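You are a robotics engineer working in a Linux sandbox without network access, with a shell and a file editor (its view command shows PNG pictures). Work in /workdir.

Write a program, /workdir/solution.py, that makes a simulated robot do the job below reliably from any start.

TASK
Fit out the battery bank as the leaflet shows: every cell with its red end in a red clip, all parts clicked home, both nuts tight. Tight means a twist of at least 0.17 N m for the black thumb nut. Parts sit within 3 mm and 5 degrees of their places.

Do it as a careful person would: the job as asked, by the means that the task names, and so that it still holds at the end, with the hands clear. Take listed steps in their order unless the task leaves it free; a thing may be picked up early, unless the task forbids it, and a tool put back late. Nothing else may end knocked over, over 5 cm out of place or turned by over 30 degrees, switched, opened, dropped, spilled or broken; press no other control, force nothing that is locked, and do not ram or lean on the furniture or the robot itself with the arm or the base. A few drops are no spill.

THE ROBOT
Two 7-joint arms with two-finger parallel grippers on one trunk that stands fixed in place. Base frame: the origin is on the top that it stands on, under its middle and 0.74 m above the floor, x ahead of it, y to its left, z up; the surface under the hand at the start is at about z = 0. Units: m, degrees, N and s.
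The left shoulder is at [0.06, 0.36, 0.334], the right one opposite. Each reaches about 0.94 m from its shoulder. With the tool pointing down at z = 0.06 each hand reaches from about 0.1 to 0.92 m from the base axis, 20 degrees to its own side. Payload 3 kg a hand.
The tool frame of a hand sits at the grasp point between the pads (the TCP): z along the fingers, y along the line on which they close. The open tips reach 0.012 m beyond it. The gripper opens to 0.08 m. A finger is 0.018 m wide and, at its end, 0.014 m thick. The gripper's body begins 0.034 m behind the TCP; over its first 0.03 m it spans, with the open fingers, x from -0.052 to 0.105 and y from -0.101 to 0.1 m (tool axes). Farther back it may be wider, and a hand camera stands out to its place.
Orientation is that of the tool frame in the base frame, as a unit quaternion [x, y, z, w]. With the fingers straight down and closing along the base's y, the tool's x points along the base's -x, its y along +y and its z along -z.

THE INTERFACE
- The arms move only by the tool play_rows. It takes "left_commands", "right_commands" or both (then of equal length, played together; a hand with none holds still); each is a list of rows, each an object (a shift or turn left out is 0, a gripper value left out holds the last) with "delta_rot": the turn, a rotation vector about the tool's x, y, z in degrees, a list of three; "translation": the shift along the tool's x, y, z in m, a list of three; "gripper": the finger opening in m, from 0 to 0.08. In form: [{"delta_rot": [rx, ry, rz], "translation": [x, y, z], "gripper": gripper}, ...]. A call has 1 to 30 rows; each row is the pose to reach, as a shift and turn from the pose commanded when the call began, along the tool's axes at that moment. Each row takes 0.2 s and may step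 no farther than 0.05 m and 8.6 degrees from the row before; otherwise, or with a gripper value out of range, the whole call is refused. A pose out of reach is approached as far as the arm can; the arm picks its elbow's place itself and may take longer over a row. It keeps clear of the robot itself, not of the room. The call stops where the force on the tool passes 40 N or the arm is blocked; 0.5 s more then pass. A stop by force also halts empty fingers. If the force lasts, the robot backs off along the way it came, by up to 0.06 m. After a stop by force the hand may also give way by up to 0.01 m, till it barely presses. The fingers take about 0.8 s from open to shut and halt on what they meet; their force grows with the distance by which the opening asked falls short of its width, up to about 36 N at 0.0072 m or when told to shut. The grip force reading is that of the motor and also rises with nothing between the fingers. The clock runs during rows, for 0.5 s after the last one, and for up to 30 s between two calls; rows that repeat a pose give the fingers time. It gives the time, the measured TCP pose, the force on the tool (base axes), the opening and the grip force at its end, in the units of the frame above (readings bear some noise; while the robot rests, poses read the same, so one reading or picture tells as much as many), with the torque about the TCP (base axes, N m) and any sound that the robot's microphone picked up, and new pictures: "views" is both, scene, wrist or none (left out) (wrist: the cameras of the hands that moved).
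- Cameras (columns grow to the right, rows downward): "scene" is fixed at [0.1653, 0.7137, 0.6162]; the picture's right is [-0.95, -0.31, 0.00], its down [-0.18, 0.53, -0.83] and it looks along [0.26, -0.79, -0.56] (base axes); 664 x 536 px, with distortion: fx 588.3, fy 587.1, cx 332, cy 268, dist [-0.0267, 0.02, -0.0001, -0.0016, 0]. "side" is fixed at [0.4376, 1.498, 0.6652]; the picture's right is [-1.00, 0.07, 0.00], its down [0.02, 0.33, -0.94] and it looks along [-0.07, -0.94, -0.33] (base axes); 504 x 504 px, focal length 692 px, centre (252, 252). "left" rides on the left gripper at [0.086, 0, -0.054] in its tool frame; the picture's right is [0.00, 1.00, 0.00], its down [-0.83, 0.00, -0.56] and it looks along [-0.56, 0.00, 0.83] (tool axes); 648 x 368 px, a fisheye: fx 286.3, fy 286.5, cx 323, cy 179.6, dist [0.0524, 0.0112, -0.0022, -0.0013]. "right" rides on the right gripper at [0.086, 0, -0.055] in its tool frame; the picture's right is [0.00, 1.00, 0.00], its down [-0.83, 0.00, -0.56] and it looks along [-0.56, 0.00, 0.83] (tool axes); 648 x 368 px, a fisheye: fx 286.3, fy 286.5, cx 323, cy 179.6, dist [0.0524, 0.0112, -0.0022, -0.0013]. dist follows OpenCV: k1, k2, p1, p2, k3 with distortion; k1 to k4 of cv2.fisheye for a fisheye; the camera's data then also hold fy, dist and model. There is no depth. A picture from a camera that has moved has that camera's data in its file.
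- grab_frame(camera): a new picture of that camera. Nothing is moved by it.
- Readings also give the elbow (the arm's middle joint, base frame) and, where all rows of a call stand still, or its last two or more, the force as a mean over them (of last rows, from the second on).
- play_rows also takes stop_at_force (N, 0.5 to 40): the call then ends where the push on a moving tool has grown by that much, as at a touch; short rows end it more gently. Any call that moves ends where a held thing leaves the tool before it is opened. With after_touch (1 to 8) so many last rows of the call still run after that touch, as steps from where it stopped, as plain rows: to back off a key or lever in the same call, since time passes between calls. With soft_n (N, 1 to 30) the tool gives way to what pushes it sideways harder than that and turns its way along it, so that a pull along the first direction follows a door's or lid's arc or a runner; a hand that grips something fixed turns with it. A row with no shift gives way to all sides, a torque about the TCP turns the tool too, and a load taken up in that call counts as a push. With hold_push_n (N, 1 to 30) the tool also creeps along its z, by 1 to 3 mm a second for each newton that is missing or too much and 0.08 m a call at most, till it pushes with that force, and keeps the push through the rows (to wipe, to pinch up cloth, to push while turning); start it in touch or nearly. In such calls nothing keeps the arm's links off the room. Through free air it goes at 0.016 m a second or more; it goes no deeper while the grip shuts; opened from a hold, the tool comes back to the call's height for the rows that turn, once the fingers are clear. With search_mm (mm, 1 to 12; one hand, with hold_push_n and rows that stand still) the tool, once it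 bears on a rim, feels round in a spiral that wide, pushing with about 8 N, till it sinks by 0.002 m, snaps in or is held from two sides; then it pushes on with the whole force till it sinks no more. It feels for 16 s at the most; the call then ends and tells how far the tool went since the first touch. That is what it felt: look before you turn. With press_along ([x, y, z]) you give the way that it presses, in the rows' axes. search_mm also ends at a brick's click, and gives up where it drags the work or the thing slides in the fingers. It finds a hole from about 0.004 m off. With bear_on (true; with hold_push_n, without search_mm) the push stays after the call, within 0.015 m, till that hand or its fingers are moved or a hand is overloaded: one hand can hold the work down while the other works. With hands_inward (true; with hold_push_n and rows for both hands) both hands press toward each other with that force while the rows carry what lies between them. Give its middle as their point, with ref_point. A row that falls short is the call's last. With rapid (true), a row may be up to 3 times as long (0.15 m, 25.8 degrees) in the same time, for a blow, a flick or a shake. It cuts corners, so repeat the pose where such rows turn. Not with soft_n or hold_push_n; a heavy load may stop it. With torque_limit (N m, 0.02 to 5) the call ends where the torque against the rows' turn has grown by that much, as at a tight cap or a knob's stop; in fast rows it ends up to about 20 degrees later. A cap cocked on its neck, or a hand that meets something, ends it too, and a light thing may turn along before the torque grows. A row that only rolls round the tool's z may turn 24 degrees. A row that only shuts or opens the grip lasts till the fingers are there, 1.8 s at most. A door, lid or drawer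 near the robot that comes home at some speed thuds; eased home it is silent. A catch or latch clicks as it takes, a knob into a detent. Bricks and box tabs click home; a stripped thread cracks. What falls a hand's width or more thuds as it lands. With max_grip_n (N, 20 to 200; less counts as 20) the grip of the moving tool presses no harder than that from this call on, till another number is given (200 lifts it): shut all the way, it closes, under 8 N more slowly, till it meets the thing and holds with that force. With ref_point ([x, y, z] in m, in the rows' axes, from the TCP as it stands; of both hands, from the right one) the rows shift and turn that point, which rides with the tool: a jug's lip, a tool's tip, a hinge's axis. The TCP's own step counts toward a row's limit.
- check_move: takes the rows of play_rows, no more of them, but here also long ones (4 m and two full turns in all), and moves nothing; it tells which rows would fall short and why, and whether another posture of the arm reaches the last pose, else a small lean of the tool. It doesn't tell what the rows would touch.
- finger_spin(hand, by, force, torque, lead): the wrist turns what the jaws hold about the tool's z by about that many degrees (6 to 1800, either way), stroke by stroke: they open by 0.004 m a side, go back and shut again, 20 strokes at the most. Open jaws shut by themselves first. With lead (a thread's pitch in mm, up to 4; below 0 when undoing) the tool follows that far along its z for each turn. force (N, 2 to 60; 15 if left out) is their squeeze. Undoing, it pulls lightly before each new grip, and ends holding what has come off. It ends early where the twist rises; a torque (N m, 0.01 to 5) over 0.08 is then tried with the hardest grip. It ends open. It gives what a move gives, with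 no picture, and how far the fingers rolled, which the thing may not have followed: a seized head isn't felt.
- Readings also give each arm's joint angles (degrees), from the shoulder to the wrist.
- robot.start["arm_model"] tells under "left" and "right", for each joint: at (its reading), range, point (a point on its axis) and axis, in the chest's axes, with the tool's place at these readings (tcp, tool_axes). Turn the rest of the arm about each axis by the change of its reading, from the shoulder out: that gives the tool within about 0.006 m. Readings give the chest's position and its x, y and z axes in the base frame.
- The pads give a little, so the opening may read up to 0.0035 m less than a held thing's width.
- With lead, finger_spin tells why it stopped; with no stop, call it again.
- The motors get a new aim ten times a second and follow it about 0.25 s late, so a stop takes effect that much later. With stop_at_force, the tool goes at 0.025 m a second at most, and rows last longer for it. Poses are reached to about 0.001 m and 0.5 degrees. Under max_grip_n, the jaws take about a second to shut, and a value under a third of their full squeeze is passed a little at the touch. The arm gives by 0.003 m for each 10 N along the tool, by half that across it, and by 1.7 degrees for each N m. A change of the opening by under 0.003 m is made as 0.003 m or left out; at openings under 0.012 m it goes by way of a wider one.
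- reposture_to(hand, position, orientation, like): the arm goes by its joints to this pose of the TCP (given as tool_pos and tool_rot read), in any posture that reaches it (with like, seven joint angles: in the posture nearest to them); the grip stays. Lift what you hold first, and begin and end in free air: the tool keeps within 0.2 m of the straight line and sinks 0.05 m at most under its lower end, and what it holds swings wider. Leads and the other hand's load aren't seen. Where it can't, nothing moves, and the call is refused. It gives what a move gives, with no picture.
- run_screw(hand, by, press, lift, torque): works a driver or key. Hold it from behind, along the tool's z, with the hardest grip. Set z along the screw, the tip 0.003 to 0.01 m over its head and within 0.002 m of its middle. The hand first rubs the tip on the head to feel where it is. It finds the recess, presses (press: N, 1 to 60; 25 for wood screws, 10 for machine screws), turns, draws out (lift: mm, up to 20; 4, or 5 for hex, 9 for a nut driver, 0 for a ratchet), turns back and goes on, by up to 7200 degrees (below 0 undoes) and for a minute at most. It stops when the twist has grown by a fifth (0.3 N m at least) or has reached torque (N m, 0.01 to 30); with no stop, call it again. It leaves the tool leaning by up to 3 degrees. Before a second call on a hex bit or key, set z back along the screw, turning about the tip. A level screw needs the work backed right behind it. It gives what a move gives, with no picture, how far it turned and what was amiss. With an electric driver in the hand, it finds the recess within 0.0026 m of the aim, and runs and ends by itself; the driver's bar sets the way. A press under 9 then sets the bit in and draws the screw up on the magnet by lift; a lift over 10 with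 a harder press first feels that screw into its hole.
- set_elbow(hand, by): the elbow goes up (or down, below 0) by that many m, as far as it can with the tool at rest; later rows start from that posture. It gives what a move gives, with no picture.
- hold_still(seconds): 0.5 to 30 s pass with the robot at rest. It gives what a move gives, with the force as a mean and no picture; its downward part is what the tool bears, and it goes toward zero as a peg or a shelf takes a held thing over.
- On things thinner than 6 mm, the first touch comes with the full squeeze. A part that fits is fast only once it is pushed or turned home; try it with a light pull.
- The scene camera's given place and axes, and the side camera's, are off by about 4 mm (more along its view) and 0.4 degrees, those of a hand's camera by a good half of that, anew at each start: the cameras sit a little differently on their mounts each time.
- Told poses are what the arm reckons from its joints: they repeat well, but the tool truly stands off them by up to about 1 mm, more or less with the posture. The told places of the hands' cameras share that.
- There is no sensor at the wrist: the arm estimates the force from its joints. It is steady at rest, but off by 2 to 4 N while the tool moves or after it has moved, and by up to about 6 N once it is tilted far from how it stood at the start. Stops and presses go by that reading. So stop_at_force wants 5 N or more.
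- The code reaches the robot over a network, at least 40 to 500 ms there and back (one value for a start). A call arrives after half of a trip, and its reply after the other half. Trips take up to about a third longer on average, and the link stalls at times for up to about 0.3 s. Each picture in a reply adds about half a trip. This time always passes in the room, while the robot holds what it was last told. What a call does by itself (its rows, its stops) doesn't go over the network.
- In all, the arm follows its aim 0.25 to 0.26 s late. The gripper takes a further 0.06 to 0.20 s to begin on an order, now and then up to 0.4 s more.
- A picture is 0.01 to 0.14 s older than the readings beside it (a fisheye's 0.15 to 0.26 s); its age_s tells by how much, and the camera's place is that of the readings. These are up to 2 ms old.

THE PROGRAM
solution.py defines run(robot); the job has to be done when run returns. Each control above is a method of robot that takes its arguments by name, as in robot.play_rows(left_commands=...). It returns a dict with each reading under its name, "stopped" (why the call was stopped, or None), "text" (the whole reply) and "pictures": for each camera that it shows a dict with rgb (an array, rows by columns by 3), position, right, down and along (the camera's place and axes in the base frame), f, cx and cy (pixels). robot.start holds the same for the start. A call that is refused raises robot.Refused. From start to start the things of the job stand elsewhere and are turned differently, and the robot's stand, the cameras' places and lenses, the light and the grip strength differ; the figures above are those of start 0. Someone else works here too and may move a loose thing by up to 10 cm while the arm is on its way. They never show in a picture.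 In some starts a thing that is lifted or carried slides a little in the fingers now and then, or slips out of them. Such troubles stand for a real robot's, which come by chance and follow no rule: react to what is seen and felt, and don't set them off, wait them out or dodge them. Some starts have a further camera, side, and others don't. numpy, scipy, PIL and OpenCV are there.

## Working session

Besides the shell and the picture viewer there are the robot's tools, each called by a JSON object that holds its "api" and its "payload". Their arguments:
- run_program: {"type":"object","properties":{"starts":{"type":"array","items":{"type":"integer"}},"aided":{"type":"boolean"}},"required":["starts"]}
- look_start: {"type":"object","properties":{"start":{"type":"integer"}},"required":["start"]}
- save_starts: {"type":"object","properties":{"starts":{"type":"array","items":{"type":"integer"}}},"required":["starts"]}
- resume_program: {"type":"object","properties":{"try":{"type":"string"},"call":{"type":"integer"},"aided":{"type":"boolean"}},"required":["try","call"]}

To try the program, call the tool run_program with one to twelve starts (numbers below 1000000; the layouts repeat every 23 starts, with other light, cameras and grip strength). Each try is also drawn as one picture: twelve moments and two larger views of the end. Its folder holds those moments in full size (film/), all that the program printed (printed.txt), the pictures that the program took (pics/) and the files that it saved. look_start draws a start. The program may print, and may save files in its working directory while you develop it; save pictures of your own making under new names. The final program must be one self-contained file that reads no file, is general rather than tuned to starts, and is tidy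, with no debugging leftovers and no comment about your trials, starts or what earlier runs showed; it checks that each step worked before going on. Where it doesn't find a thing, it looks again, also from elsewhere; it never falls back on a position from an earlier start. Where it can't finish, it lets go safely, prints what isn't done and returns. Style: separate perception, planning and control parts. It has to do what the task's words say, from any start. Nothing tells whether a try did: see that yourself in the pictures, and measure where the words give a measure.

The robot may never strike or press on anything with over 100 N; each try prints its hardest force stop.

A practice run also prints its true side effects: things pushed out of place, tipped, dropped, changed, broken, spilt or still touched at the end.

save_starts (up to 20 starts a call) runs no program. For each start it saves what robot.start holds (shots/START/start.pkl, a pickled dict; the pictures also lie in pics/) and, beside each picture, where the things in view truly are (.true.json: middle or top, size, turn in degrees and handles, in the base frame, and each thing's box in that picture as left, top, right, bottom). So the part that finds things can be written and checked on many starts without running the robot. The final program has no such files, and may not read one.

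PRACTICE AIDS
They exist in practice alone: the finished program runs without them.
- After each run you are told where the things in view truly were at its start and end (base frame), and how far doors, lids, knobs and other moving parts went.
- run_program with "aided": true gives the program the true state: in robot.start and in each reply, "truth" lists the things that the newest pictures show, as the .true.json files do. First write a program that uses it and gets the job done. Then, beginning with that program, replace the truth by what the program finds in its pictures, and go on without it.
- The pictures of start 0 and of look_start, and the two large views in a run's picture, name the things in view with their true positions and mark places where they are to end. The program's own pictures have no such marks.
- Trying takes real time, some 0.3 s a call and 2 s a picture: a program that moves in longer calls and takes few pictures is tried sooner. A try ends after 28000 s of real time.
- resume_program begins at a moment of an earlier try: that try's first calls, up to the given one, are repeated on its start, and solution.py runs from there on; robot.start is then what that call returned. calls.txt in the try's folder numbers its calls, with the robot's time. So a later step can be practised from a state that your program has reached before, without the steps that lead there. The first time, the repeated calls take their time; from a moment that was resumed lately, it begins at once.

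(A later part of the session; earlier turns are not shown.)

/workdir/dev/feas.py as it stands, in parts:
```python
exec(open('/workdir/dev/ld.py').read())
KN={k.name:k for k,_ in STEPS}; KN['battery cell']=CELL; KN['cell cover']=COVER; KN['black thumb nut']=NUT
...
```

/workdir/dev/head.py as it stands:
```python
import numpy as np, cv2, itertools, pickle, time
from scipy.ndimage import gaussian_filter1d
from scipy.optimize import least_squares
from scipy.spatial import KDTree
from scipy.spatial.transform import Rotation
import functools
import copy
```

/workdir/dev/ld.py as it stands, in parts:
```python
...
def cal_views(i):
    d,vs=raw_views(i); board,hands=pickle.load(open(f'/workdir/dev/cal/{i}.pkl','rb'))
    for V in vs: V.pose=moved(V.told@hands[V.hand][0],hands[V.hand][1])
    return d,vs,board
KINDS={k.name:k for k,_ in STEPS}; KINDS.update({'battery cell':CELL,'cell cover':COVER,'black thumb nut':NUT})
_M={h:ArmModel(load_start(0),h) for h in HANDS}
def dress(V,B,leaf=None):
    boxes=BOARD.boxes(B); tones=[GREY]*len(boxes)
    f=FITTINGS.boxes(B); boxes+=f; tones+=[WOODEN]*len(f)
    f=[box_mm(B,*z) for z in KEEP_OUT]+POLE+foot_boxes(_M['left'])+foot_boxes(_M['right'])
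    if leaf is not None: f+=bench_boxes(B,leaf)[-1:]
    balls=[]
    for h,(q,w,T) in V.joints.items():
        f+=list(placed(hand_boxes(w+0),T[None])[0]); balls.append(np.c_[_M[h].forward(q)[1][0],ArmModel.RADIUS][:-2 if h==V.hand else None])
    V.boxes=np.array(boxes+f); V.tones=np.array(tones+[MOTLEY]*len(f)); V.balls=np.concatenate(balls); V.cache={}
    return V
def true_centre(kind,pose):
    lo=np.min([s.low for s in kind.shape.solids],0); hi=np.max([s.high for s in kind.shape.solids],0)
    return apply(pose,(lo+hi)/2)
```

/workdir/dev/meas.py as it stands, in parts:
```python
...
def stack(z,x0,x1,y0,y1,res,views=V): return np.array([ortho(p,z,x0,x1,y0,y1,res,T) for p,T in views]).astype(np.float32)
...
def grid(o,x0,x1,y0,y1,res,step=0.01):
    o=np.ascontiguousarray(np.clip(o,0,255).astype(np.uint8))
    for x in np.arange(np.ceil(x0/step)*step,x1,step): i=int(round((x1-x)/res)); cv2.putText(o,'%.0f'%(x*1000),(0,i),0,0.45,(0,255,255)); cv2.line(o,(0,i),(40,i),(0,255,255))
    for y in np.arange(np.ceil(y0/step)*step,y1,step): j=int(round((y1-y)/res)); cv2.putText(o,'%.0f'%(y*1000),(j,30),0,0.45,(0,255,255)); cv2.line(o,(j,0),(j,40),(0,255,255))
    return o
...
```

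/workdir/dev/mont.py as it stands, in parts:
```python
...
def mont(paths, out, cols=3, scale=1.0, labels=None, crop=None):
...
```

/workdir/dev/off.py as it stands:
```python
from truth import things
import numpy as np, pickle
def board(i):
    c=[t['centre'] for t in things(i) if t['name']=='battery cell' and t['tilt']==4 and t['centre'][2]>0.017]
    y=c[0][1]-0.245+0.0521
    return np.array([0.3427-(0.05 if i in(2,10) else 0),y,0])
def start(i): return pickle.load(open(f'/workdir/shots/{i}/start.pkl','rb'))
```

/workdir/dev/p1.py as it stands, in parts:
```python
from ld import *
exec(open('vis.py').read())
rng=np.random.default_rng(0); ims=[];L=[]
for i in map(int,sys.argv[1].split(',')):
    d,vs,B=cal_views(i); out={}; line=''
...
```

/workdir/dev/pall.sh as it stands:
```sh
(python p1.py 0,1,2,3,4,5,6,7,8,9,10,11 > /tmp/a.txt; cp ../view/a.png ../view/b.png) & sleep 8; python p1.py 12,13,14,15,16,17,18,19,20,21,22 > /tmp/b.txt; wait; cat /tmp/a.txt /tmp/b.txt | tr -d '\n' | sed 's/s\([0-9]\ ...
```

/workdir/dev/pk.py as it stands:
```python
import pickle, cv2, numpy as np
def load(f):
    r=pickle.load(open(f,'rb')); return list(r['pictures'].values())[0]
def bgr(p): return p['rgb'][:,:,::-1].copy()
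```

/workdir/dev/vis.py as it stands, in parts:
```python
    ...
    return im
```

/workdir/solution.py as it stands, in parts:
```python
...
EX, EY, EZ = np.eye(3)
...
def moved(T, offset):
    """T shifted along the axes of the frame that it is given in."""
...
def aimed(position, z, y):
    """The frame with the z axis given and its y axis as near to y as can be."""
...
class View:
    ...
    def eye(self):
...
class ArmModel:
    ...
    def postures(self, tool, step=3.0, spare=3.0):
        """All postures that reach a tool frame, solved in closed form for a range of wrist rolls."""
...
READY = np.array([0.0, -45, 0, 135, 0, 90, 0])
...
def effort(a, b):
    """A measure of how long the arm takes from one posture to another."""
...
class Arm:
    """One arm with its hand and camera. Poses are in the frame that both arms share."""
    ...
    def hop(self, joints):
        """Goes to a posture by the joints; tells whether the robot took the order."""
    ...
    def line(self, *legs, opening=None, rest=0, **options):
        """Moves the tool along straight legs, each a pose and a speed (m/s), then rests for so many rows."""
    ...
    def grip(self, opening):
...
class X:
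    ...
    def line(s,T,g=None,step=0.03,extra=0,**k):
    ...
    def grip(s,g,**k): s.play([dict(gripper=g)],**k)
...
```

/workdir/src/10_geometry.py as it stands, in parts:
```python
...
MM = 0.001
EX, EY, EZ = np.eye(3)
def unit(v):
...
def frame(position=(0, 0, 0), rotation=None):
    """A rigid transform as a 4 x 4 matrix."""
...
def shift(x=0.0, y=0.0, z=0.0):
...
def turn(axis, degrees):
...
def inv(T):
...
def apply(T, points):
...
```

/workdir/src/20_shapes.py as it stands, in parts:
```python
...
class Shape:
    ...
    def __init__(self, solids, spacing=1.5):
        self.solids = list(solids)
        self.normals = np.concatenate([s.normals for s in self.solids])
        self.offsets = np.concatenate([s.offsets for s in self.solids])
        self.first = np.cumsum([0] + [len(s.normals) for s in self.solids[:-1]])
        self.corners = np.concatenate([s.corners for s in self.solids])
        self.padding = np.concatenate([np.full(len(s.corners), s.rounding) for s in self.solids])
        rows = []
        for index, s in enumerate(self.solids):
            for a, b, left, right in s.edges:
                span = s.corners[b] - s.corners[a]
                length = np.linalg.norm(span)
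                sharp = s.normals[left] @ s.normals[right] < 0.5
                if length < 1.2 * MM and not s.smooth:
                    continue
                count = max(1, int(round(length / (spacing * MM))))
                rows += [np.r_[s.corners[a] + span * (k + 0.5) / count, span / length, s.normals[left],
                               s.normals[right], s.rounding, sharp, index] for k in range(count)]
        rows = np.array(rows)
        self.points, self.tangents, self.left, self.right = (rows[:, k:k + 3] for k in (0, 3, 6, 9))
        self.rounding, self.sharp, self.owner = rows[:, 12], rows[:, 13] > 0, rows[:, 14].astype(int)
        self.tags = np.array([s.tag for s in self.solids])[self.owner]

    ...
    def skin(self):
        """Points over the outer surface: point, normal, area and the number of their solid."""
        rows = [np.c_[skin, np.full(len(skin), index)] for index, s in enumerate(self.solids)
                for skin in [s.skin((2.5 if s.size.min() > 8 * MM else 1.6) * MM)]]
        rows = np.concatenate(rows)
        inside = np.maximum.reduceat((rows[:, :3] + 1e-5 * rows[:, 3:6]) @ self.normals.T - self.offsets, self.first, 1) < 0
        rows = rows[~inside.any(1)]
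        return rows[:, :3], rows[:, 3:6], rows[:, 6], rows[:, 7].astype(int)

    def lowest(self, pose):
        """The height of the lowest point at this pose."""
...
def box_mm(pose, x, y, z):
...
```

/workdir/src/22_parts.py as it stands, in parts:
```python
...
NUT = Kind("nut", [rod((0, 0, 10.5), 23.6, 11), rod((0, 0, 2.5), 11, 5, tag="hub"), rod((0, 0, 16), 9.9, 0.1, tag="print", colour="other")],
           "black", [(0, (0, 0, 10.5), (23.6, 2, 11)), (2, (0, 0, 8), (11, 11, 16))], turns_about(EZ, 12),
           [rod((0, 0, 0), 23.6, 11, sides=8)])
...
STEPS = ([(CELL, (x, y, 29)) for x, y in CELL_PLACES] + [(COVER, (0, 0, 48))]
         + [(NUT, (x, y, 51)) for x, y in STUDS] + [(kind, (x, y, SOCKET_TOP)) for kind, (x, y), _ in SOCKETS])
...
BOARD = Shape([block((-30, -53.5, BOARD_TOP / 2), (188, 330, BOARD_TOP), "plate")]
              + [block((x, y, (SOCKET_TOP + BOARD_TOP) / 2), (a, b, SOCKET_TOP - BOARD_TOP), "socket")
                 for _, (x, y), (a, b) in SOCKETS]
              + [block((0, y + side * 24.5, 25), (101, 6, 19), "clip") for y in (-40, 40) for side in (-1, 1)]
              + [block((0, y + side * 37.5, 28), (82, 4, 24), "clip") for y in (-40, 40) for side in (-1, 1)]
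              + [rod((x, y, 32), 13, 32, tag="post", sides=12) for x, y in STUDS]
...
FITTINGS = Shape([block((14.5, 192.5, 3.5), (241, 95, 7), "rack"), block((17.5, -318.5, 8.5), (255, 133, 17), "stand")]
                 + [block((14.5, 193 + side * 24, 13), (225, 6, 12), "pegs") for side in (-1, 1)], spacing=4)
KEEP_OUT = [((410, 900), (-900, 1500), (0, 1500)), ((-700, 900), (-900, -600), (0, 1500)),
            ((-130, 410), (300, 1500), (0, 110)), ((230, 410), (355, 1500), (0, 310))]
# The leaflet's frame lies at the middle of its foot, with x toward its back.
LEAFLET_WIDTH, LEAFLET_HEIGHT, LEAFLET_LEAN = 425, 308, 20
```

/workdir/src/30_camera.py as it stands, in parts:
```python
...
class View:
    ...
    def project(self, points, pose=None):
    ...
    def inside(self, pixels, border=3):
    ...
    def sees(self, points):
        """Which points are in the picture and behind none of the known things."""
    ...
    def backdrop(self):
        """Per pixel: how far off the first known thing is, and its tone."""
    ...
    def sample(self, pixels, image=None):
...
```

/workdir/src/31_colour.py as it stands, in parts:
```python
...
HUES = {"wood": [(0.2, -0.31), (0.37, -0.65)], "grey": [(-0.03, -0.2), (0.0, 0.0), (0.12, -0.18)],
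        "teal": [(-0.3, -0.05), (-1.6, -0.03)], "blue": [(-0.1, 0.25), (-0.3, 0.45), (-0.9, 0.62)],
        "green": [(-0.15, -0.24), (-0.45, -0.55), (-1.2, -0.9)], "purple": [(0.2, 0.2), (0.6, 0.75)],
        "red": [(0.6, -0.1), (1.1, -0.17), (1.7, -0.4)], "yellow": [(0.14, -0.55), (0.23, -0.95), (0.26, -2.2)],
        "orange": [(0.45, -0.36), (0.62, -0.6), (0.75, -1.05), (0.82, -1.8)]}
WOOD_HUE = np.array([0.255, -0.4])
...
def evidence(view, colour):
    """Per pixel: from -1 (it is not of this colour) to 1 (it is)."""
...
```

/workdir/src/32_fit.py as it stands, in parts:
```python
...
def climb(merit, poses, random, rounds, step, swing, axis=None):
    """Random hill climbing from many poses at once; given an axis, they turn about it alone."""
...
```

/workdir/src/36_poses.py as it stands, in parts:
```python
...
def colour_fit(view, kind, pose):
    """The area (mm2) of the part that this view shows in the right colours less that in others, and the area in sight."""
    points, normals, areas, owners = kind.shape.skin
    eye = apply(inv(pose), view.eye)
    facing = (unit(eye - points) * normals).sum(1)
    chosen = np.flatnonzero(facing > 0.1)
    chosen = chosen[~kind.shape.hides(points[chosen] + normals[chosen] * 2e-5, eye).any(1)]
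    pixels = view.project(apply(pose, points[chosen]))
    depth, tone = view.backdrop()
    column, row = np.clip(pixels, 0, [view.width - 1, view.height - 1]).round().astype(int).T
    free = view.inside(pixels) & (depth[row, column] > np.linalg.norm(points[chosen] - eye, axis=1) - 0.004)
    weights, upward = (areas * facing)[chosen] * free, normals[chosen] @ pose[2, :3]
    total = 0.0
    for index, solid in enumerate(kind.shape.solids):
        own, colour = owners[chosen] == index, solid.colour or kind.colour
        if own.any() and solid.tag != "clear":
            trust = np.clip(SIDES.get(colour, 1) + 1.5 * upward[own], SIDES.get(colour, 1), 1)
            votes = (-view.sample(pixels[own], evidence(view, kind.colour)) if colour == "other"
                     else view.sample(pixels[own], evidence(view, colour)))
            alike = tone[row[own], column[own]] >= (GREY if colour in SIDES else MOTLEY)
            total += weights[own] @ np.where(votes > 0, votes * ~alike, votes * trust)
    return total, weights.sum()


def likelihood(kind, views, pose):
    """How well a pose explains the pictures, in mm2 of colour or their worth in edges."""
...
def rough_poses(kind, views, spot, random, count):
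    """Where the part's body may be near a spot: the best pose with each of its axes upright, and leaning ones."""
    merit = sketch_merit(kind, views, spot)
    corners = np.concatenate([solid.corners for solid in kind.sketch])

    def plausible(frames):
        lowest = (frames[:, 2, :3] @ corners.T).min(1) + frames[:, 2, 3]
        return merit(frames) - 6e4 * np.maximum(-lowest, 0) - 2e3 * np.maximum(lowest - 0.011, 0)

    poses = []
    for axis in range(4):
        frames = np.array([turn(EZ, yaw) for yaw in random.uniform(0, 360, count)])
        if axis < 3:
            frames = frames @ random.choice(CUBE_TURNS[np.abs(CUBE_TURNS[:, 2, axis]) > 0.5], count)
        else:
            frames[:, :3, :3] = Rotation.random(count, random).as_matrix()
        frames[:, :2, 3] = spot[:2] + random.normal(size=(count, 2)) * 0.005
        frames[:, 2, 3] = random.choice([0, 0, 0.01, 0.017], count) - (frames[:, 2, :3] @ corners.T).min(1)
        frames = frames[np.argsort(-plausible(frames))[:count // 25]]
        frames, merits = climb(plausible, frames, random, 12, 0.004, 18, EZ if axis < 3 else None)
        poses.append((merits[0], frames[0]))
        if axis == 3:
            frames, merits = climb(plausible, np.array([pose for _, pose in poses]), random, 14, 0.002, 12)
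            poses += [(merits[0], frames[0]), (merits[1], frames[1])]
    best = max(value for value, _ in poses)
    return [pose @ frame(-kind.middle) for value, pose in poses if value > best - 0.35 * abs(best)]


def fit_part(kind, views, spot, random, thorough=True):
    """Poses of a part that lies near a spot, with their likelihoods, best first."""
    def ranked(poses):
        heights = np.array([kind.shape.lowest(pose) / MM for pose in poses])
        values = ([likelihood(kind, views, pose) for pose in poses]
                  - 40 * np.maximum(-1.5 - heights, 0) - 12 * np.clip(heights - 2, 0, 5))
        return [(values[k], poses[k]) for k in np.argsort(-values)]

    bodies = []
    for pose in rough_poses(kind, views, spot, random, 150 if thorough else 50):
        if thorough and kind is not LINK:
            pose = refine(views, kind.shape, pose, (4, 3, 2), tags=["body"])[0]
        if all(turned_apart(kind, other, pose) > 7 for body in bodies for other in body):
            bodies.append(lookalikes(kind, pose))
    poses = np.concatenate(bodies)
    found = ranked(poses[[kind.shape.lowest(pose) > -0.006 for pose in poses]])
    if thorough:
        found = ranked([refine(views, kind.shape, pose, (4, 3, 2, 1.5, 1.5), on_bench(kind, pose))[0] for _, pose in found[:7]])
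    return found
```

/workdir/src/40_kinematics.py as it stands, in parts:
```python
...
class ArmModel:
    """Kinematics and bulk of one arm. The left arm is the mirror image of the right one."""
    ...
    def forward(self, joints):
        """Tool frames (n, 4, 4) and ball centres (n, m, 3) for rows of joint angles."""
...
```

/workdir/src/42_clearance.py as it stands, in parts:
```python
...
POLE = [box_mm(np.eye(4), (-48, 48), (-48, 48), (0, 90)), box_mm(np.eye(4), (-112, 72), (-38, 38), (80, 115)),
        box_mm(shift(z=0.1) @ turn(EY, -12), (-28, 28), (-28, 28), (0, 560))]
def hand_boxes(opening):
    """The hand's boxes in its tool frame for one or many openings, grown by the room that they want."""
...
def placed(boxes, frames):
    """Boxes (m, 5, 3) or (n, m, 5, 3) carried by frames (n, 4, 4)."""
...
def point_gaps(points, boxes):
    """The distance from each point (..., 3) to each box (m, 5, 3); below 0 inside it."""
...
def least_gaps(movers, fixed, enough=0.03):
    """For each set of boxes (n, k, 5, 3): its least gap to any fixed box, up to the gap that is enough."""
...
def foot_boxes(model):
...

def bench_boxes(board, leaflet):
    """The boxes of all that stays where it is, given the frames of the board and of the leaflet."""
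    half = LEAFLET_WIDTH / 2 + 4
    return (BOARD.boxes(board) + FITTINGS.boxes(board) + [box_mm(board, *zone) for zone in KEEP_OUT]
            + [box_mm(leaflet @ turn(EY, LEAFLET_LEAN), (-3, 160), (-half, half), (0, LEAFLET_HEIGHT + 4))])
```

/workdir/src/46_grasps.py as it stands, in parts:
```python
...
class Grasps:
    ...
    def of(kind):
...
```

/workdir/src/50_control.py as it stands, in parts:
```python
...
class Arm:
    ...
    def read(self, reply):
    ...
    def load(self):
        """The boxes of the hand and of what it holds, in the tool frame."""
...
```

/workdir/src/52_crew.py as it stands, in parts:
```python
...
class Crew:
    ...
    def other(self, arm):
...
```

View /workdir/view/a.png

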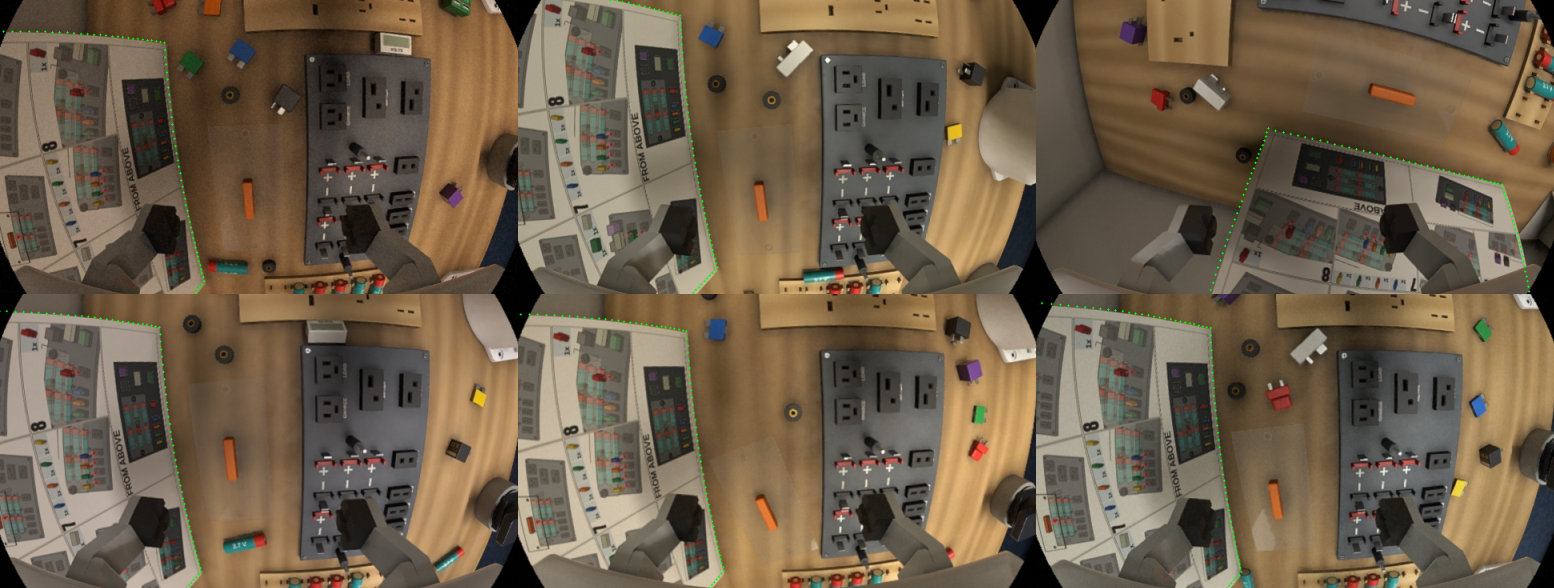

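```bash
cd /workdir
cat > src/38_bench.py <<'E'


# ======================================================================================
# Perception: what is where on the bench
# ======================================================================================

class Thing:
    """One part, loose or in its place."""

    def __init__(self, kind, pose):
        self.kind, self.pose = kind, pose

    @property
    def spot(self):
        return apply(self.pose, self.kind.middle)

    def boxes(self, tags=None):
        return self.kind.shape.boxes(self.pose, tags)


def credence(kind, views, pose):
    """How surely the pictures show such a part there: about 1 where they do, 0 or less where they don't."""
    return likelihood(kind, views, pose) / (np.mean([colour_fit(view, kind, pose)[1] for view in views]) + 100)


class Bench:
    """The board, the leaflet and the parts, with a map of the colours that the pictures showed round the board."""

    GRID = 0.003
    HEIGHT = 0.012
    KEPT_VIEWS = 16

    def __init__(self, board, robot_feet):
        self.board, self.leaflet, self.feet = board, None, list(robot_feet)
        self.loose, self.seated, self.views, self.changes = [], [], [], []
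        self.random = np.random.default_rng(2)
        xs, ys = (np.arange(low, high, self.GRID / MM) * MM for low, high in WORK_AREA)
        self.grid = apply(board, np.stack(np.broadcast_arrays(xs[:, None], ys[None, :], self.HEIGHT), -1))
        self.map = {kind.colour: np.zeros(self.grid.shape[:2], np.float32) for kind, _ in STEPS}
        self.known = {colour: np.zeros_like(plan) for colour, plan in self.map.items()}
        self.interest = np.ones(self.grid.shape[:2])

    def scenery(self):
        """The boxes of all that is known and not loose, and their tones."""
        groups = [(BOARD.boxes(self.board, ["plate", "socket", "post"]), GREY), (FITTINGS.boxes(self.board), WOODEN),
                  (BOARD.boxes(self.board, ["clip"]), MOTLEY), (surroundings(self.board, self.leaflet), MOTLEY),
                  (self.feet, GREY), ([b for thing in self.seated for b in thing.boxes(["body"])], MOTLEY)]
        return [b for boxes, _ in groups for b in boxes], [tone for boxes, tone in groups for _ in boxes]

    def obstacles(self, without=None):
        """The boxes that hands have to keep clear of."""
        return (BOARD.boxes(self.board) + FITTINGS.boxes(self.board) + surroundings(self.board, self.leaflet)
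                + [b for thing in self.loose + self.seated if thing is not without for b in thing.boxes()])

    def take_in(self, view):
        """Lays a picture over the map; the nearer and steeper its look, the more it counts."""
        sight = view.eye - self.grid
        distance = np.linalg.norm(sight, axis=-1).astype(np.float32)
        pixels = view.project(self.grid).astype(np.float32)
        worth = np.minimum((0.25 / distance) ** 2 * (sight[..., 2] / distance) ** 2, 1) * view.inside(pixels)
        depth, tone = (cv2.remap(image, pixels, None, cv2.INTER_NEAREST) for image in view.backdrop())
        for colour, plan in self.map.items():
            weight = worth * (depth > distance - 0.012) * (tone < (MOTLEY if colour in HUES else GREY))
            shown = cv2.remap(evidence(view, colour), pixels, None, cv2.INTER_LINEAR)
            plan += (shown - plan) * weight / (weight + self.known[colour] + 1e-6)
            self.known[colour] = np.minimum(self.known[colour] + weight, 1.2)
        view.number = self.views[-1].number + 1 if self.views else 0
        self.views = self.views[1 - self.KEPT_VIEWS:] + [view]
        for older in self.views[:-4]:
            older.cache = {key: kept for key, kept in older.cache.items() if key[0] == "backdrop"}

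    def around(self, spot, radius):
        return np.linalg.norm(self.grid[..., :2] - spot[:2], axis=-1) < radius

    def forget(self, spot, radius):
        """Things may have changed round a spot: the pictures so far no longer tell of it."""
        self.changes.append((self.views[-1].number, spot, radius))
        for colour in self.map:
            self.known[colour][self.around(spot, radius)] *= 0.02
        self.interest[self.around(spot, radius)] = 1

    def views_of(self, spot, count=3):
        """The best pictures of a spot since things last changed there."""
        since = max((number for number, centre, radius in self.changes if np.linalg.norm((centre - spot)[:2]) < radius), default=-1)
        ring = spot + np.array([(0, 0, 0), (1, 1, 0), (1, -1, 0), (-1, 1, 0), (-1, -1, 0)]) * 0.012 + EZ * 0.008
        rated = [(view.sees(ring).mean() ** 2 * unit(view.eye - spot)[2] / np.linalg.norm(view.eye - spot), view)
                 for view in self.views if view.number > since]
        rated.sort(key=lambda pair: -pair[0])
        return [view for worth, view in rated[:count] if worth > 0.25 * rated[0][0]]

    def identify(self, colour, spot, views, thorough):
        """The likeliest part of this colour at a spot, or None."""
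        placed_kinds = [thing.kind for thing in self.seated]
        kinds = {kind for kind, _ in STEPS
                 if kind.colour == colour and placed_kinds.count(kind) < sum(k is kind for k, _ in STEPS)}
        fits = [(*fit_part(kind, views, spot, self.random, thorough)[0], kind) for kind in kinds if views]
        if not fits:
            return None
        _, pose, kind = max(fits, key=lambda fit: fit[0])
        thing = Thing(kind, pose)
        thing.credence = credence(kind, views, pose)
        return thing if thing.credence > 0.2 else None

    def clashes(self, thing):
        """The known loose things that a new one would lie inside."""
        own = np.array([thing.boxes(["body"])])
        return [other for other in self.loose if least_gaps(own, np.array(other.boxes(["body"])), 0.0)[0] < -0.004]

    def take_stock(self, colours=None, region=True):
        """Adds the parts that the map shows and no known thing accounts for."""
        for colour in colours or self.map:
            plan = np.maximum(self.map[colour], 0) * np.minimum(self.known[colour] / 0.05, 1) * region
            for thing in self.loose:
                if colour in (thing.kind.colour, *(s.colour for s in thing.kind.sketch)):
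                    plan[self.footprint(thing)] = 0
            for _ in range(10):
                blurred = cv2.GaussianBlur(plan.astype(np.float32), (0, 0), 0.005 / self.GRID)
                if blurred.max() < 0.22:
                    break
                spot = self.grid[np.unravel_index(blurred.argmax(), blurred.shape)]
                thing = self.identify(colour, spot, self.views_of(spot), False)
                plan[self.around(spot, 0.016)] = 0
                if thing and not self.clashes(thing):
                    self.loose.append(thing)
                    plan[self.footprint(thing)] = 0

    def footprint(self, thing):
        near = self.around(thing.spot, 0.06)
        near[near] = point_gaps(self.grid[near], np.array(thing.boxes(["body"]))).min(1) < 0.009
        return near

    def least_known(self, colour):
        """The middle of the patch that most wants another look, and how much it does (0 to 1)."""
        boxes, tones = self.scenery()
        coarse = self.grid[::3, ::3]
        open_ground = point_gaps(coarse, np.array(boxes)[np.array(tones) > WOODEN]).min(-1) > 0.004
        want = np.maximum(1 - self.known[colour] / 0.5, 0)[::3, ::3] * self.interest[::3, ::3] * open_ground
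        want = cv2.GaussianBlur(want, (0, 0), 0.05 / (3 * self.GRID), borderType=cv2.BORDER_CONSTANT) * open_ground
        spot = coarse[np.unravel_index(want.argmax(), want.shape)]
        self.interest[self.around(spot, 0.09)] *= 0.4
        return spot, want.max()
E
python - <<'E'
s=open('/workdir/src/42_clearance.py').read()
a=s.index('def bench_boxes')
s=s[:a]+'''def surroundings(board, leaflet):
    """The boxes of the walls, of the things nearby and of the leaflet, or of all the room that it may stand in."""
    half = LEAFLET_WIDTH / 2 + 5
    stand, width = (board @ shift(0.225, -0.05), half + 110) if leaflet is None else (leaflet, half)
    return [box_mm(board, *zone) for zone in KEEP_OUT] + [
        box_mm(stand @ turn(EY, LEAFLET_LEAN), (-3, 160), (-width, width), (0, LEAFLET_HEIGHT + 4))]
'''
open('/workdir/src/42_clearance.py','w').write(s)
s=open('/workdir/src/22_parts.py').read()
s=s.replace('''KEEP_OUT =''','''WORK_AREA = ((-380, 400), (-595, 295))
KEEP_OUT =''')
open('/workdir/src/22_parts.py','w').write(s)
s=open('/workdir/dev/ld.py').read()
s=s.replace('f+=bench_boxes(B,leaf)[-1:]','f+=surroundings(B,leaf)[-1:]')
s+='''
def bench_boxes(b,l): return BOARD.boxes(b)+FITTINGS.boxes(b)+surroundings(b,l)
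def dress2(V,bench):
    boxes,tones=bench.scenery(); f=[]; balls=[]
    for h,(q,w,T) in V.joints.items():
        f+=list(placed(hand_boxes(w+0),T[None])[0]); balls.append(np.c_[_M[h].forward(q)[1][0],ArmModel.RADIUS][:-2 if h==V.hand else None])
    V.boxes=np.array(boxes+f); V.tones=np.array(tones+[GREY]*len(f)); V.balls=np.concatenate(balls); V.cache={}
    return V
def make_bench(i,B):
    bench=Bench(B,POLE+foot_boxes(_M['left'])+foot_boxes(_M['right'])); bench.leaflet=pickle.load(open(f'/workdir/dev/cal/l{i}.pkl','rb')); return bench
'''
open('/workdir/dev/ld.py','w').write(s)
E
cd dev; cat > s1.py <<'E'
from ld import *
import collections
tags=sys.argv[2].split(',')
for i in map(int,sys.argv[1].split(',')):
    d,vs,B=cal_views(i); t0=time.time(); bench=make_bench(i,B)
    for v in vs:
        if v.tag in tags: bench.take_in(dress2(v,bench))
    t1=time.time(); bench.take_stock(); msg=[]; used=set(); cr=[]
    for t in d['truth']:
        k=KINDS[t['name']]; c=np.array(t['centre'])
        near=[x for x in bench.loose if np.linalg.norm((true_centre(x.kind,x.pose)-c)[:2])<0.016]
        if not near: msg.append(f"MISS {k.name} {(apply(inv(B),c)[:2]*1000).round()}")
        for x in near:
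            used.add(id(x)); cr.append(x.credence)
            if x.kind is not k: msg.append(f"KIND {k.name} as {x.kind.name} {x.credence:.2f}")
    for x in bench.loose:
        if id(x) not in used and not(x.kind is NUT and x.credence>0.5): msg.append(f"EXTRA {x.kind.name} {(apply(inv(B),x.spot)*1000).round()} {x.credence:.2f}")
    print(i,f'{t1-t0:.0f}+{time.time()-t1:.0f}s nuts',sum(x.kind is NUT and x.credence>0.5 for x in bench.loose),'cr %.2f'%min(cr),'; '.join(msg),flush=True)
    pickle.dump([(x.kind.name,x.pose,x.credence) for x in bench.loose],open(f'cal/s{i}.pkl','wb'))
E
export OMP_NUM_THREADS=1 OPENBLAS_NUM_THREADS=1; python s1.py 0,1,2,3,4,5,6,7,8,9,10,11 high,calib,survey >/tmp/a.txt 2>&1 & python s1.py 12,13,14,15,16,17,18,19,20,21,22 high,calib,survey > /tmp/b.txt 2>&1; wait; cat /tmp/a.txt /tmp/b.txt | cut -c1-330
```

```text
Traceback (most recent call last):
  File "/workdir/dev/s1.py", line 8, in <module>
    t1=time.time(); bench.take_stock(); msg=[]; used=set(); cr=[]
                    ~~~~~~~~~~~~~~~~^^
  File "/workdir/src/38_bench.py", line 121, in take_stock
    thing = self.identify(colour, spot, self.views_of(spot), False)
  File "/workdir/src/38_bench.py", line 96, in identify
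    fits = [(*fit_part(kind, views, spot, self.random, thorough)[0], kind) for kind in kinds if views]
              ~~~~~~~~~~~~~~~~~~~~~~~~~~~~~~~~~~~~~~~~~~~~~~~~~~^^^
IndexError: list index out of range
Traceback (most recent call last):
  File "/workdir/dev/s1.py", line 8, in <module>
    t1=time.time(); bench.take_stock(); msg=[]; used=set(); cr=[]
                    ~~~~~~~~~~~~~~~~^^
  File "/workdir/src/38_bench.py", line 121, in take_stock
    thing = self.identify(colour, spot, self.views_of(spot), False)
  File "/workdir/src/38_bench.py", line 96, in identify
    fits = [(*fit_part(kind, views, spot, self.random, thorough)[0], kind) for kind in kinds if views]
              ~~~~~~~~~~~~~~~~~~~~~~~~~~~~~~~~~~~~~~~~~~~~~~~~~~^^^
IndexError: list index out of range
```

```bash
cd /workdir; python - <<'E'
s=open('src/36_poses.py').read()
s=s.replace('if value > best - 0.35','if value >= best - 0.35')
s=s.replace('''    found = ranked(poses[[kind.shape.lowest(pose) > -0.006 for pose in poses]])
''','''    heights = np.array([kind.shape.lowest(pose) for pose in poses])
    found = ranked(poses[heights >= min(heights.max(), -0.006)])
''')
open('src/36_poses.py','w').write(s)
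E
cd dev; cat > sall.sh <<'E'
export OMP_NUM_THREADS=1 OPENBLAS_NUM_THREADS=1; python s1.py 0,1,2,3,4,5,6,7,8,9,10,11 $1 >/tmp/a.txt 2>&1 & python s1.py 12,13,14,15,16,17,18,19,20,21,22 $1 > /tmp/b.txt 2>&1; wait; cat /tmp/a.txt /tmp/b.txt | cut -c1-330
E
bash sall.sh high,calib,survey
```

```text
0 4+10s nuts 2 cr 0.32 MISS cover [150. -23.]; KIND charging module as green fuse 0.61; EXTRA nut [ 229. -589.   18.] 0.22; EXTRA black relay [ 117. -596.   20.] 0.23
1 2+8s nuts 2 cr 0.29 KIND cover as orange fuse 0.29
2 2+8s nuts 2 cr 0.35 KIND cover as orange fuse 0.66; MISS purple relay [-276. -289.]; EXTRA black relay [-403. -439.   23.] 0.31
3 2+7s nuts 1 cr 0.52 KIND cover as orange fuse 0.72
4 2+9s nuts 2 cr 0.31 KIND cover as orange fuse 0.44; EXTRA nut [ 169. -590.   14.] 0.24
5 2+6s nuts 2 cr 0.28 MISS cover [164. -30.]
6 2+9s nuts 2 cr 0.52 MISS cover [150. -22.]; MISS orange fuse [-238. -186.]; EXTRA black relay [-275. -560.   23.] 0.34; EXTRA nut [-234. -573.   36.] 0.45; EXTRA nut [-194. -583.   23.] 0.30
7 2+7s nuts 2 cr 0.65 MISS cover [163. -26.]; MISS cell [-128.  123.]; MISS charging module [ -99. -464.]; EXTRA cell [-146.  118.   11.] 0.22
8 2+10s nuts 2 cr 0.33 KIND cover as orange fuse 0.33; MISS cell [ 73. 192.]; EXTRA cell [ 74. 176.  19.] 0.50; EXTRA black relay [-376. -353.   24.] 0.70
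9 2+6s nuts 2 cr 0.51 MISS cover [141. -41.]
10 2+8s nuts 6 cr 0.35 KIND cover as orange fuse 0.35; KIND cover as orange fuse 0.73; MISS cell [-42. 194.]; EXTRA cell [-40. 174.  21.] 0.20; EXTRA nut [ -63. -590.   12.] 0.23; EXTRA volt meter [-387. -240.   34.] 0.21; EXTRA volt meter [-353. -330.   30.] 0.70
11 2+6s nuts 2 cr 0.25 MISS cover [170. -40.]; MISS cell [116. 103.]; EXTRA cell [135. 103.  18.] 0.39; EXTRA black relay [-278. -562.   21.] 0.34
12 4+10s nuts 2 cr 0.41 KIND cover as orange fuse 0.80; KIND cover as orange fuse 0.46
13 2+9s nuts 3 cr 0.63 KIND cover as orange fuse 0.69
14 2+10s nuts 2 cr 0.27 KIND cover as orange fuse 0.27; MISS charging module [-205. -197.]
15 2+8s nuts 2 cr 0.21 KIND cover as orange fuse 0.83; MISS cell [111. 194.]
16 2+10s nuts 2 cr 0.34 MISS cover [151.  11.]
17 2+7s nuts 2 cr 0.65 KIND cover as orange fuse 0.79; KIND cover as orange fuse 0.74; EXTRA nut [ 269. -581.   24.] 0.34
18 2+6s nuts 2 cr 0.56 MISS cover [159. -37.]; MISS orange fuse [ 165. -317.]
19 2+9s nuts 2 cr 0.38 KIND cover as orange fuse 0.61
20 2+6s nuts 2 cr 0.27 KIND cover as orange fuse 0.27
21 2+9s nuts 2 cr 0.49 KIND cover as orange fuse 0.66; EXTRA black relay [-402. -306.   18.] 0.33; EXTRA black relay [-369. -365.   29.] 0.82; EXTRA nut [-110. -590.   12.] 0.26
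22 2+9s nuts 2 cr 0.37 KIND cover as orange fuse 0.46
```

```bash
cd /workdir; python - <<'E'
s=open('src/20_shapes.py').read()
s=s.replace('''                if length < 1.2 * MM and not s.smooth:''','''                if s.tag == "clear" or (length < 1.2 * MM and not s.smooth):''')
s=s.replace('''        rows = [np.c_[skin, np.full(len(skin), index)] for index, s in enumerate(self.solids)
''','''        rows = [np.c_[skin, np.full(len(skin), index)] for index, s in enumerate(self.solids) if s.tag != "clear"
''')
open('src/20_shapes.py','w').write(s)
s=open('src/36_poses.py').read()
s=s.replace('if own.any() and solid.tag != "clear":','if own.any():')
s=s.replace('''        poses.append((merits[0], frames[0]))
        if axis == 3:
            frames, merits = climb(plausible, np.array([pose for _, pose in poses]), random, 14, 0.002, 12)
            poses += [(merits[0], frames[0]), (merits[1], frames[1])]
''','''        poses.append((merits[0], frames[0]))
    pivot = frame(kind.sketch[0].middle)
    frames = np.array([pose @ flip for _, pose in poses for flip in (np.eye(4), pivot @ turn(EZ, 180) @ inv(pivot))[:len(kind.sketch)]])
    frames, merits = climb(plausible, frames, random, 14, 0.003, 12)
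    poses += list(zip(merits, frames))[:2]
''')
s=s.replace('150 if thorough else 50','150 if thorough else 75')
open('src/36_poses.py','w').write(s)
E
cd dev; cat > s2.py <<'E'
from ld import *
ims=[]
for i in map(int,sys.argv[1].split(',')):
    d,vs,B=cal_views(i); bench=make_bench(i,B); acc=0;W=1e-6
    for v in vs:
        if v.tag in sys.argv[2].split(','):
            bench.take_in(dress2(v,bench)); px=v.project(bench.grid); dist=np.linalg.norm(v.eye-bench.grid,axis=-1)
            w=(v.inside(px)*(v.sample(px,v.backdrop()[0])>dist-0.012)/dist**3)[...,None]; acc=acc+v.sample(px)*w; W=W+w
    im=np.clip(acc/W*1.4,0,255)[...,::-1].astype(np.uint8)
    m=np.dstack([np.maximum(bench.map['black'],0)*255,np.maximum(bench.map['green'],0)*255,np.maximum(bench.map['orange'],0)*255])+(bench.known['black']<0.15)[...,None]*60
    ims.append(np.vstack([im[::-1,::-1],np.clip(m,0,255).astype(np.uint8)[::-1,::-1]]))
mont(ims,'../view/a.png',cols=4,scale=1.4)
E
python s2.py 6,8,14,18 high,calib,survey
```

```text
(no output)
```

View /workdir/view/a.png

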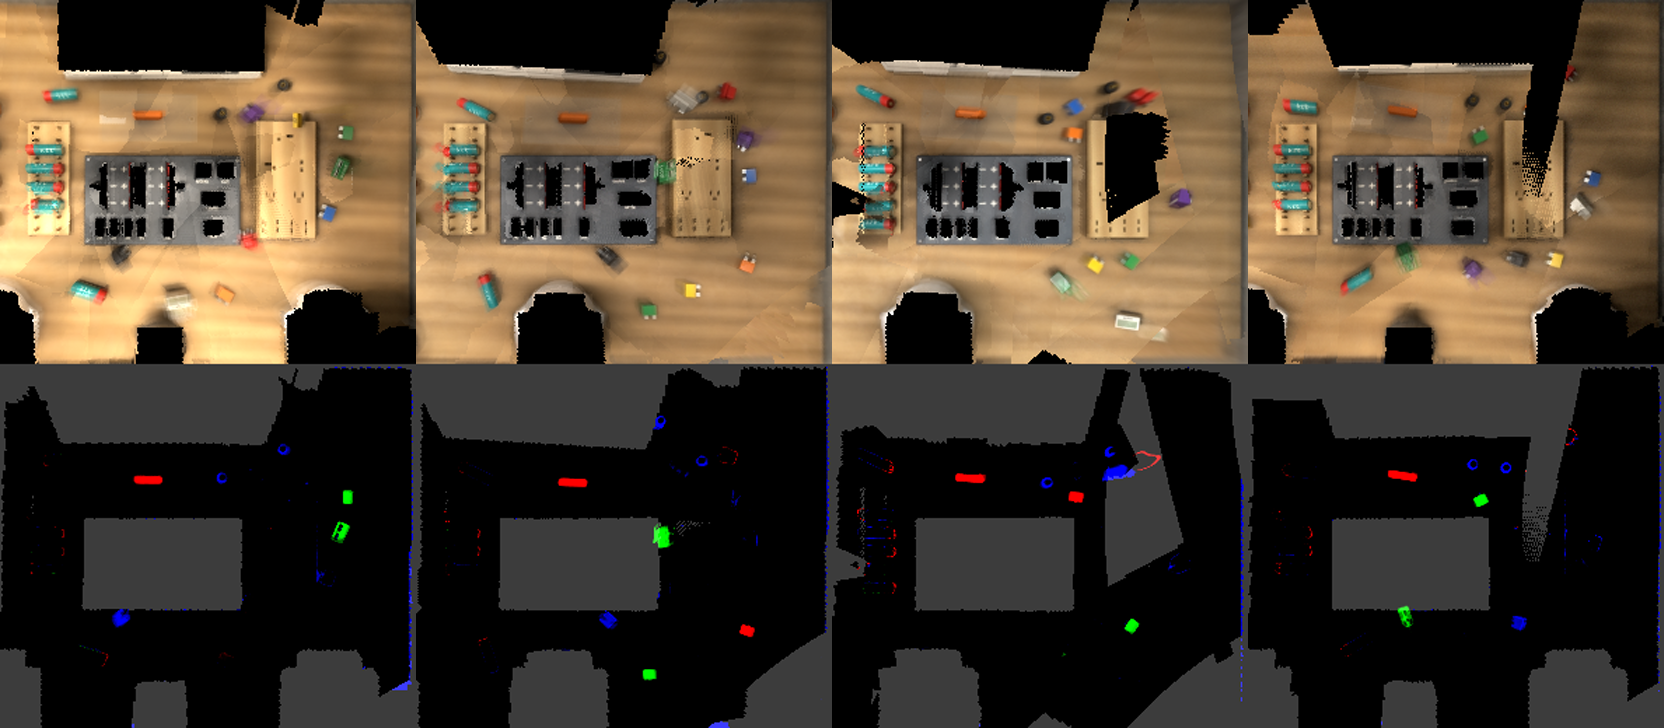

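```bash
cd /workdir; python - <<'E'
s=open('src/31_colour.py').read()
s=s.replace('"orange": [(0.45, -0.36),','"orange": [(0.36, -0.25),')
open('src/31_colour.py','w').write(s)
s=open('src/38_bench.py').read()
s=s.replace('''            shown = cv2.remap(evidence(view, colour), pixels, None, cv2.INTER_LINEAR)
''','''            shown = np.maximum(cv2.remap(evidence(view, colour), pixels, None, cv2.INTER_LINEAR), 0 if colour in HUES else -0.5)
''')
s=s.replace('''            self.known[colour][self.around(spot, radius)] *= 0.02
''','''            self.known[colour][self.around(spot, radius)] = 0
''')
open('src/38_bench.py','w').write(s)
s=open('src/22_parts.py').read()
s=s.replace('WORK_AREA = ((-380, 400), (-595, 295))','WORK_AREA = ((-370, 390), (-582, 295))')
s=s.replace('((230, 410), (355, 1500), (0, 310))]','((230, 410), (355, 1500), (0, 310)), ((-900, -375), (-600, 1500), (-20, 1))]')
open('src/22_parts.py','w').write(s)
E
cd dev; cat > w1.py <<'E'
from ld import *
for i in range(23):
    d,vs,B=cal_views(i); bench=make_bench(i,B); out=[]
    use=[dress2(v,bench) for v in vs if v.tag in('high','survey')]
    for v in use: v.boxes=v.boxes[-22:]; v.tones=v.tones[-22:]
    for P,ax in ((lambda s,t:np.stack([t,-s,0*s],-1),np.linspace(-200,200,30)),(lambda s,t:np.stack([s-190,t-450,0*s],-1),np.linspace(-100,100,30)),(lambda s,t:np.stack([210-s,t-400,0*s],-1),np.linspace(-150,600,60))):
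        ss=np.arange(540,660,2.); s,t=np.meshgrid(ss,ax); p=apply(B,P(s,t)*MM); acc=0;W=1e-6
        for v in use:
            w=v.sees(p.reshape(-1,3)).reshape(s.shape)/np.linalg.norm(p-v.eye,axis=-1)**3; acc=acc+(v.sample(v.project(p),evidence(v,'wood'))*w).sum(0); W=W+w.sum(0)
        out.append(ss[np.cumsum(acc/W).argmax()])
    print(i,(-out[0],out[1]-190,210-out[2]).__repr__().replace('np.float64',''),end=' ')
E
python w1.py; bash sall.sh high,calib,survey
```

```text
0 ((-590.0), (402.0), (-394.0)) 1 ((-590.0), (402.0), (-392.0)) 2 ((-590.0), (406.0), (-392.0)) 3 ((-592.0), (402.0), (-394.0)) 4 ((-590.0), (406.0), (-394.0)) 5 ((-592.0), (406.0), (-394.0)) 6 ((-592.0), (402.0), (-398.0)) 7 ((-592.0), (404.0), (-392.0)) 8 ((-592.0), (406.0), (-392.0)) 9 ((-592.0), (402.0), (-394.0)) 10 ((-588.0), (400.0), (-394.0)) 11 ((-592.0), (404.0), (-394.0)) 12 ((-592.0), (406.0), (-390.0)) 13 ((-592.0), (406.0), (-392.0)) 14 ((-590.0), (406.0), (-394.0)) 15 ((-592.0), (404.0), (-392.0)) 16 ((-592.0), (404.0), (-392.0)) 17 ((-592.0), (404.0), (-392.0)) 18 ((-592.0), (404.0), (-394.0)) 19 ((-590.0), (406.0), (-390.0)) 20 ((-592.0), (406.0), (-394.0)) 21 ((-592.0), (404.0), (-392.0)) 22 ((-592.0), (404.0), (-392.0)) 0 3+7s nuts 2 cr 0.38 KIND charging module as green fuse 0.42
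1 2+6s nuts 2 cr 0.57 
2 2+6s nuts 2 cr 0.34 MISS purple relay [-276. -289.]
3 2+6s nuts 1 cr 0.59 
4 2+6s nuts 2 cr 0.62 
5 2+6s nuts 2 cr 0.72 
6 2+7s nuts 2 cr 0.31 EXTRA black relay [-273. -558.   27.] 0.26
7 2+5s nuts 2 cr 0.65 MISS charging module [ -99. -464.]
8 2+5s nuts 2 cr 0.55 
9 2+6s nuts 2 cr 0.48 
10 2+10s nuts 2 cr 0.28 MISS cell [ 36. 193.]; EXTRA nut [  -6. -584.   17.] 0.27
11 2+7s nuts 2 cr 0.61 EXTRA black relay [-276. -558.   22.] 0.35
12 3+7s nuts 2 cr 0.74 
13 2+6s nuts 2 cr 0.51 
14 2+6s nuts 2 cr 0.32 KIND charging module as green fuse 0.32
15 2+7s nuts 2 cr 0.82 
16 2+7s nuts 2 cr 0.50 MISS cell [111. 192.]; EXTRA cell [108. 213.  26.] 0.43
17 2+6s nuts 2 cr 0.56 
18 2+6s nuts 2 cr 0.54 MISS orange fuse [ 165. -317.]
19 2+5s nuts 2 cr 0.60 
20 2+6s nuts 2 cr 0.37 
21 2+6s nuts 2 cr 0.62 
22 2+7s nuts 2 cr 0.74 
```

```bash
cd /workdir; sed -i 's/KEEP_OUT = \[((410, 900), (-900, 1500), (0, 1500)), ((-700, 900), (-900, -600), (0, 1500)),/KEEP_OUT = [((402, 900), (-900, 1500), (0, 1500)), ((-700, 900), (-900, -590), (0, 1500)),/' src/22_parts.py
cat > dev/e3.py <<'E'
def run(robot):
    a=Arm(robot,'right'); a.hop(READY)
    for opening,xy in((0.05,(0.5,-0.43)),(0.0,(0.5,-0.43))):
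        T=aimed((*xy,0.04),-EZ,EX)
        q=a.model.postures(T); a.hop(q[np.argmin(effort(READY,q))]); a.grip(opening)
        a.line((moved(T,-EZ*0.024),0.05),rest=2); f0=a.force.copy()
        for z in np.arange(0.014,0.004,-0.001):
            a.line((moved(T,EZ*(z-0.04)),0.01),rest=3); print(opening,round(z,4),a.pose[2,3].round(4),(a.force-f0).round(1))
            if (a.force-f0)[2]>7: break
        a.line((T,0.05))
E
cat > dev/xb.sh <<'E'
#!/bin/bash
cd /workdir; cat dev/head.py src/[1-8]*.py $1 > solution.py
E
bash dev/xb.sh dev/e3.py; cat dev/feas.py | head -40
```

```text
exec(open('/workdir/dev/ld.py').read())
KN={k.name:k for k,_ in STEPS}; KN['battery cell']=CELL; KN['cell cover']=COVER; KN['black thumb nut']=NUT
def guess(t):
    k=KN[t['name']]; c=np.array(t['centre']); a=np.radians(t['yaw']); d=np.array([np.cos(a),np.sin(a),0])
    if k is CELL: T=aimed(c,EZ,-d); T[2,3]=max(T[2,3],0.0106); return T
    if k is COVER: return aimed(c*[1,1,0],EZ,d)
    if k is NUT: return frame(c*[1,1,0])
    if k in(METER,CHARGER): T=aimed(c,EZ,np.cross(EZ,d))@shift(z=-k.middle[2]+0.005)
    else: T=aimed(c,d if k is LINK else -d,EZ)@shift(z=-k.middle[2]+0.005)
    if k.shape.lowest(T)<0.003: T[2,3]-=k.shape.lowest(T)
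    return T
def study(i):
    s=load_start(i); b=frame(true_board(i)); models={h:ArmModel(s,h) for h in HANDS}
    lf=LEAF.get(i,b@shift(0.255,-0.066))
    loose=[(KN[t['name']],guess(t)) for t in things(i) if t['name'] in KN]
    done=[]; out=[]
    for kind,pl in STEPS:
        place=b@shift(*np.array(pl)*MM); mine=[l for l in loose if l[0] is kind]
        if not mine and kind is NUT: mine=[(NUT,b@shift(0.15,-0.16))]
        t0=time.time(); res='NONE'
        for l in mine:
            others=[x for x in loose if x is not l]+done
            P=Planner(models,bench_boxes(b,lf)+[bx for k,T in others for bx in k.shape.boxes(T)],{h:READY for h in HANDS},kind,place)
            pk=P.picks(l[1]); holds,meet=P.plan(pk)
            if holds: res=''.join(h.hand[0] for h in (holds if meet else holds[:1]))+'%d/%d'%(lean_of(holds[0].tool),lean_of(holds[-1].tool)); break
            else: res='XXX(p%d,%d s%d)'%(len(pk),sum(P.reaches(h) for h in pk[:400]),sum(P.reaches(h) for h in P.seat_holds[:200]))
        loose=[x for x in loose if x is not (l if mine else None)]; done.append((kind,place))
        out.append('%s:%s[%.0f]'%(kind.name[:3]+kind.name.split()[-1][:1],res,time.time()-t0))
    print(i,' '.join(out),flush=True)
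LEAF={}
if __name__=='__main__':
    for k in set(KN.values()): t=time.time(); n=len(Grasps.of(k).widths); print(k.name,n,round(time.time()-t,1),end='; ')
    print()
    for i in map(int,sys.argv[1:]): study(i)
```

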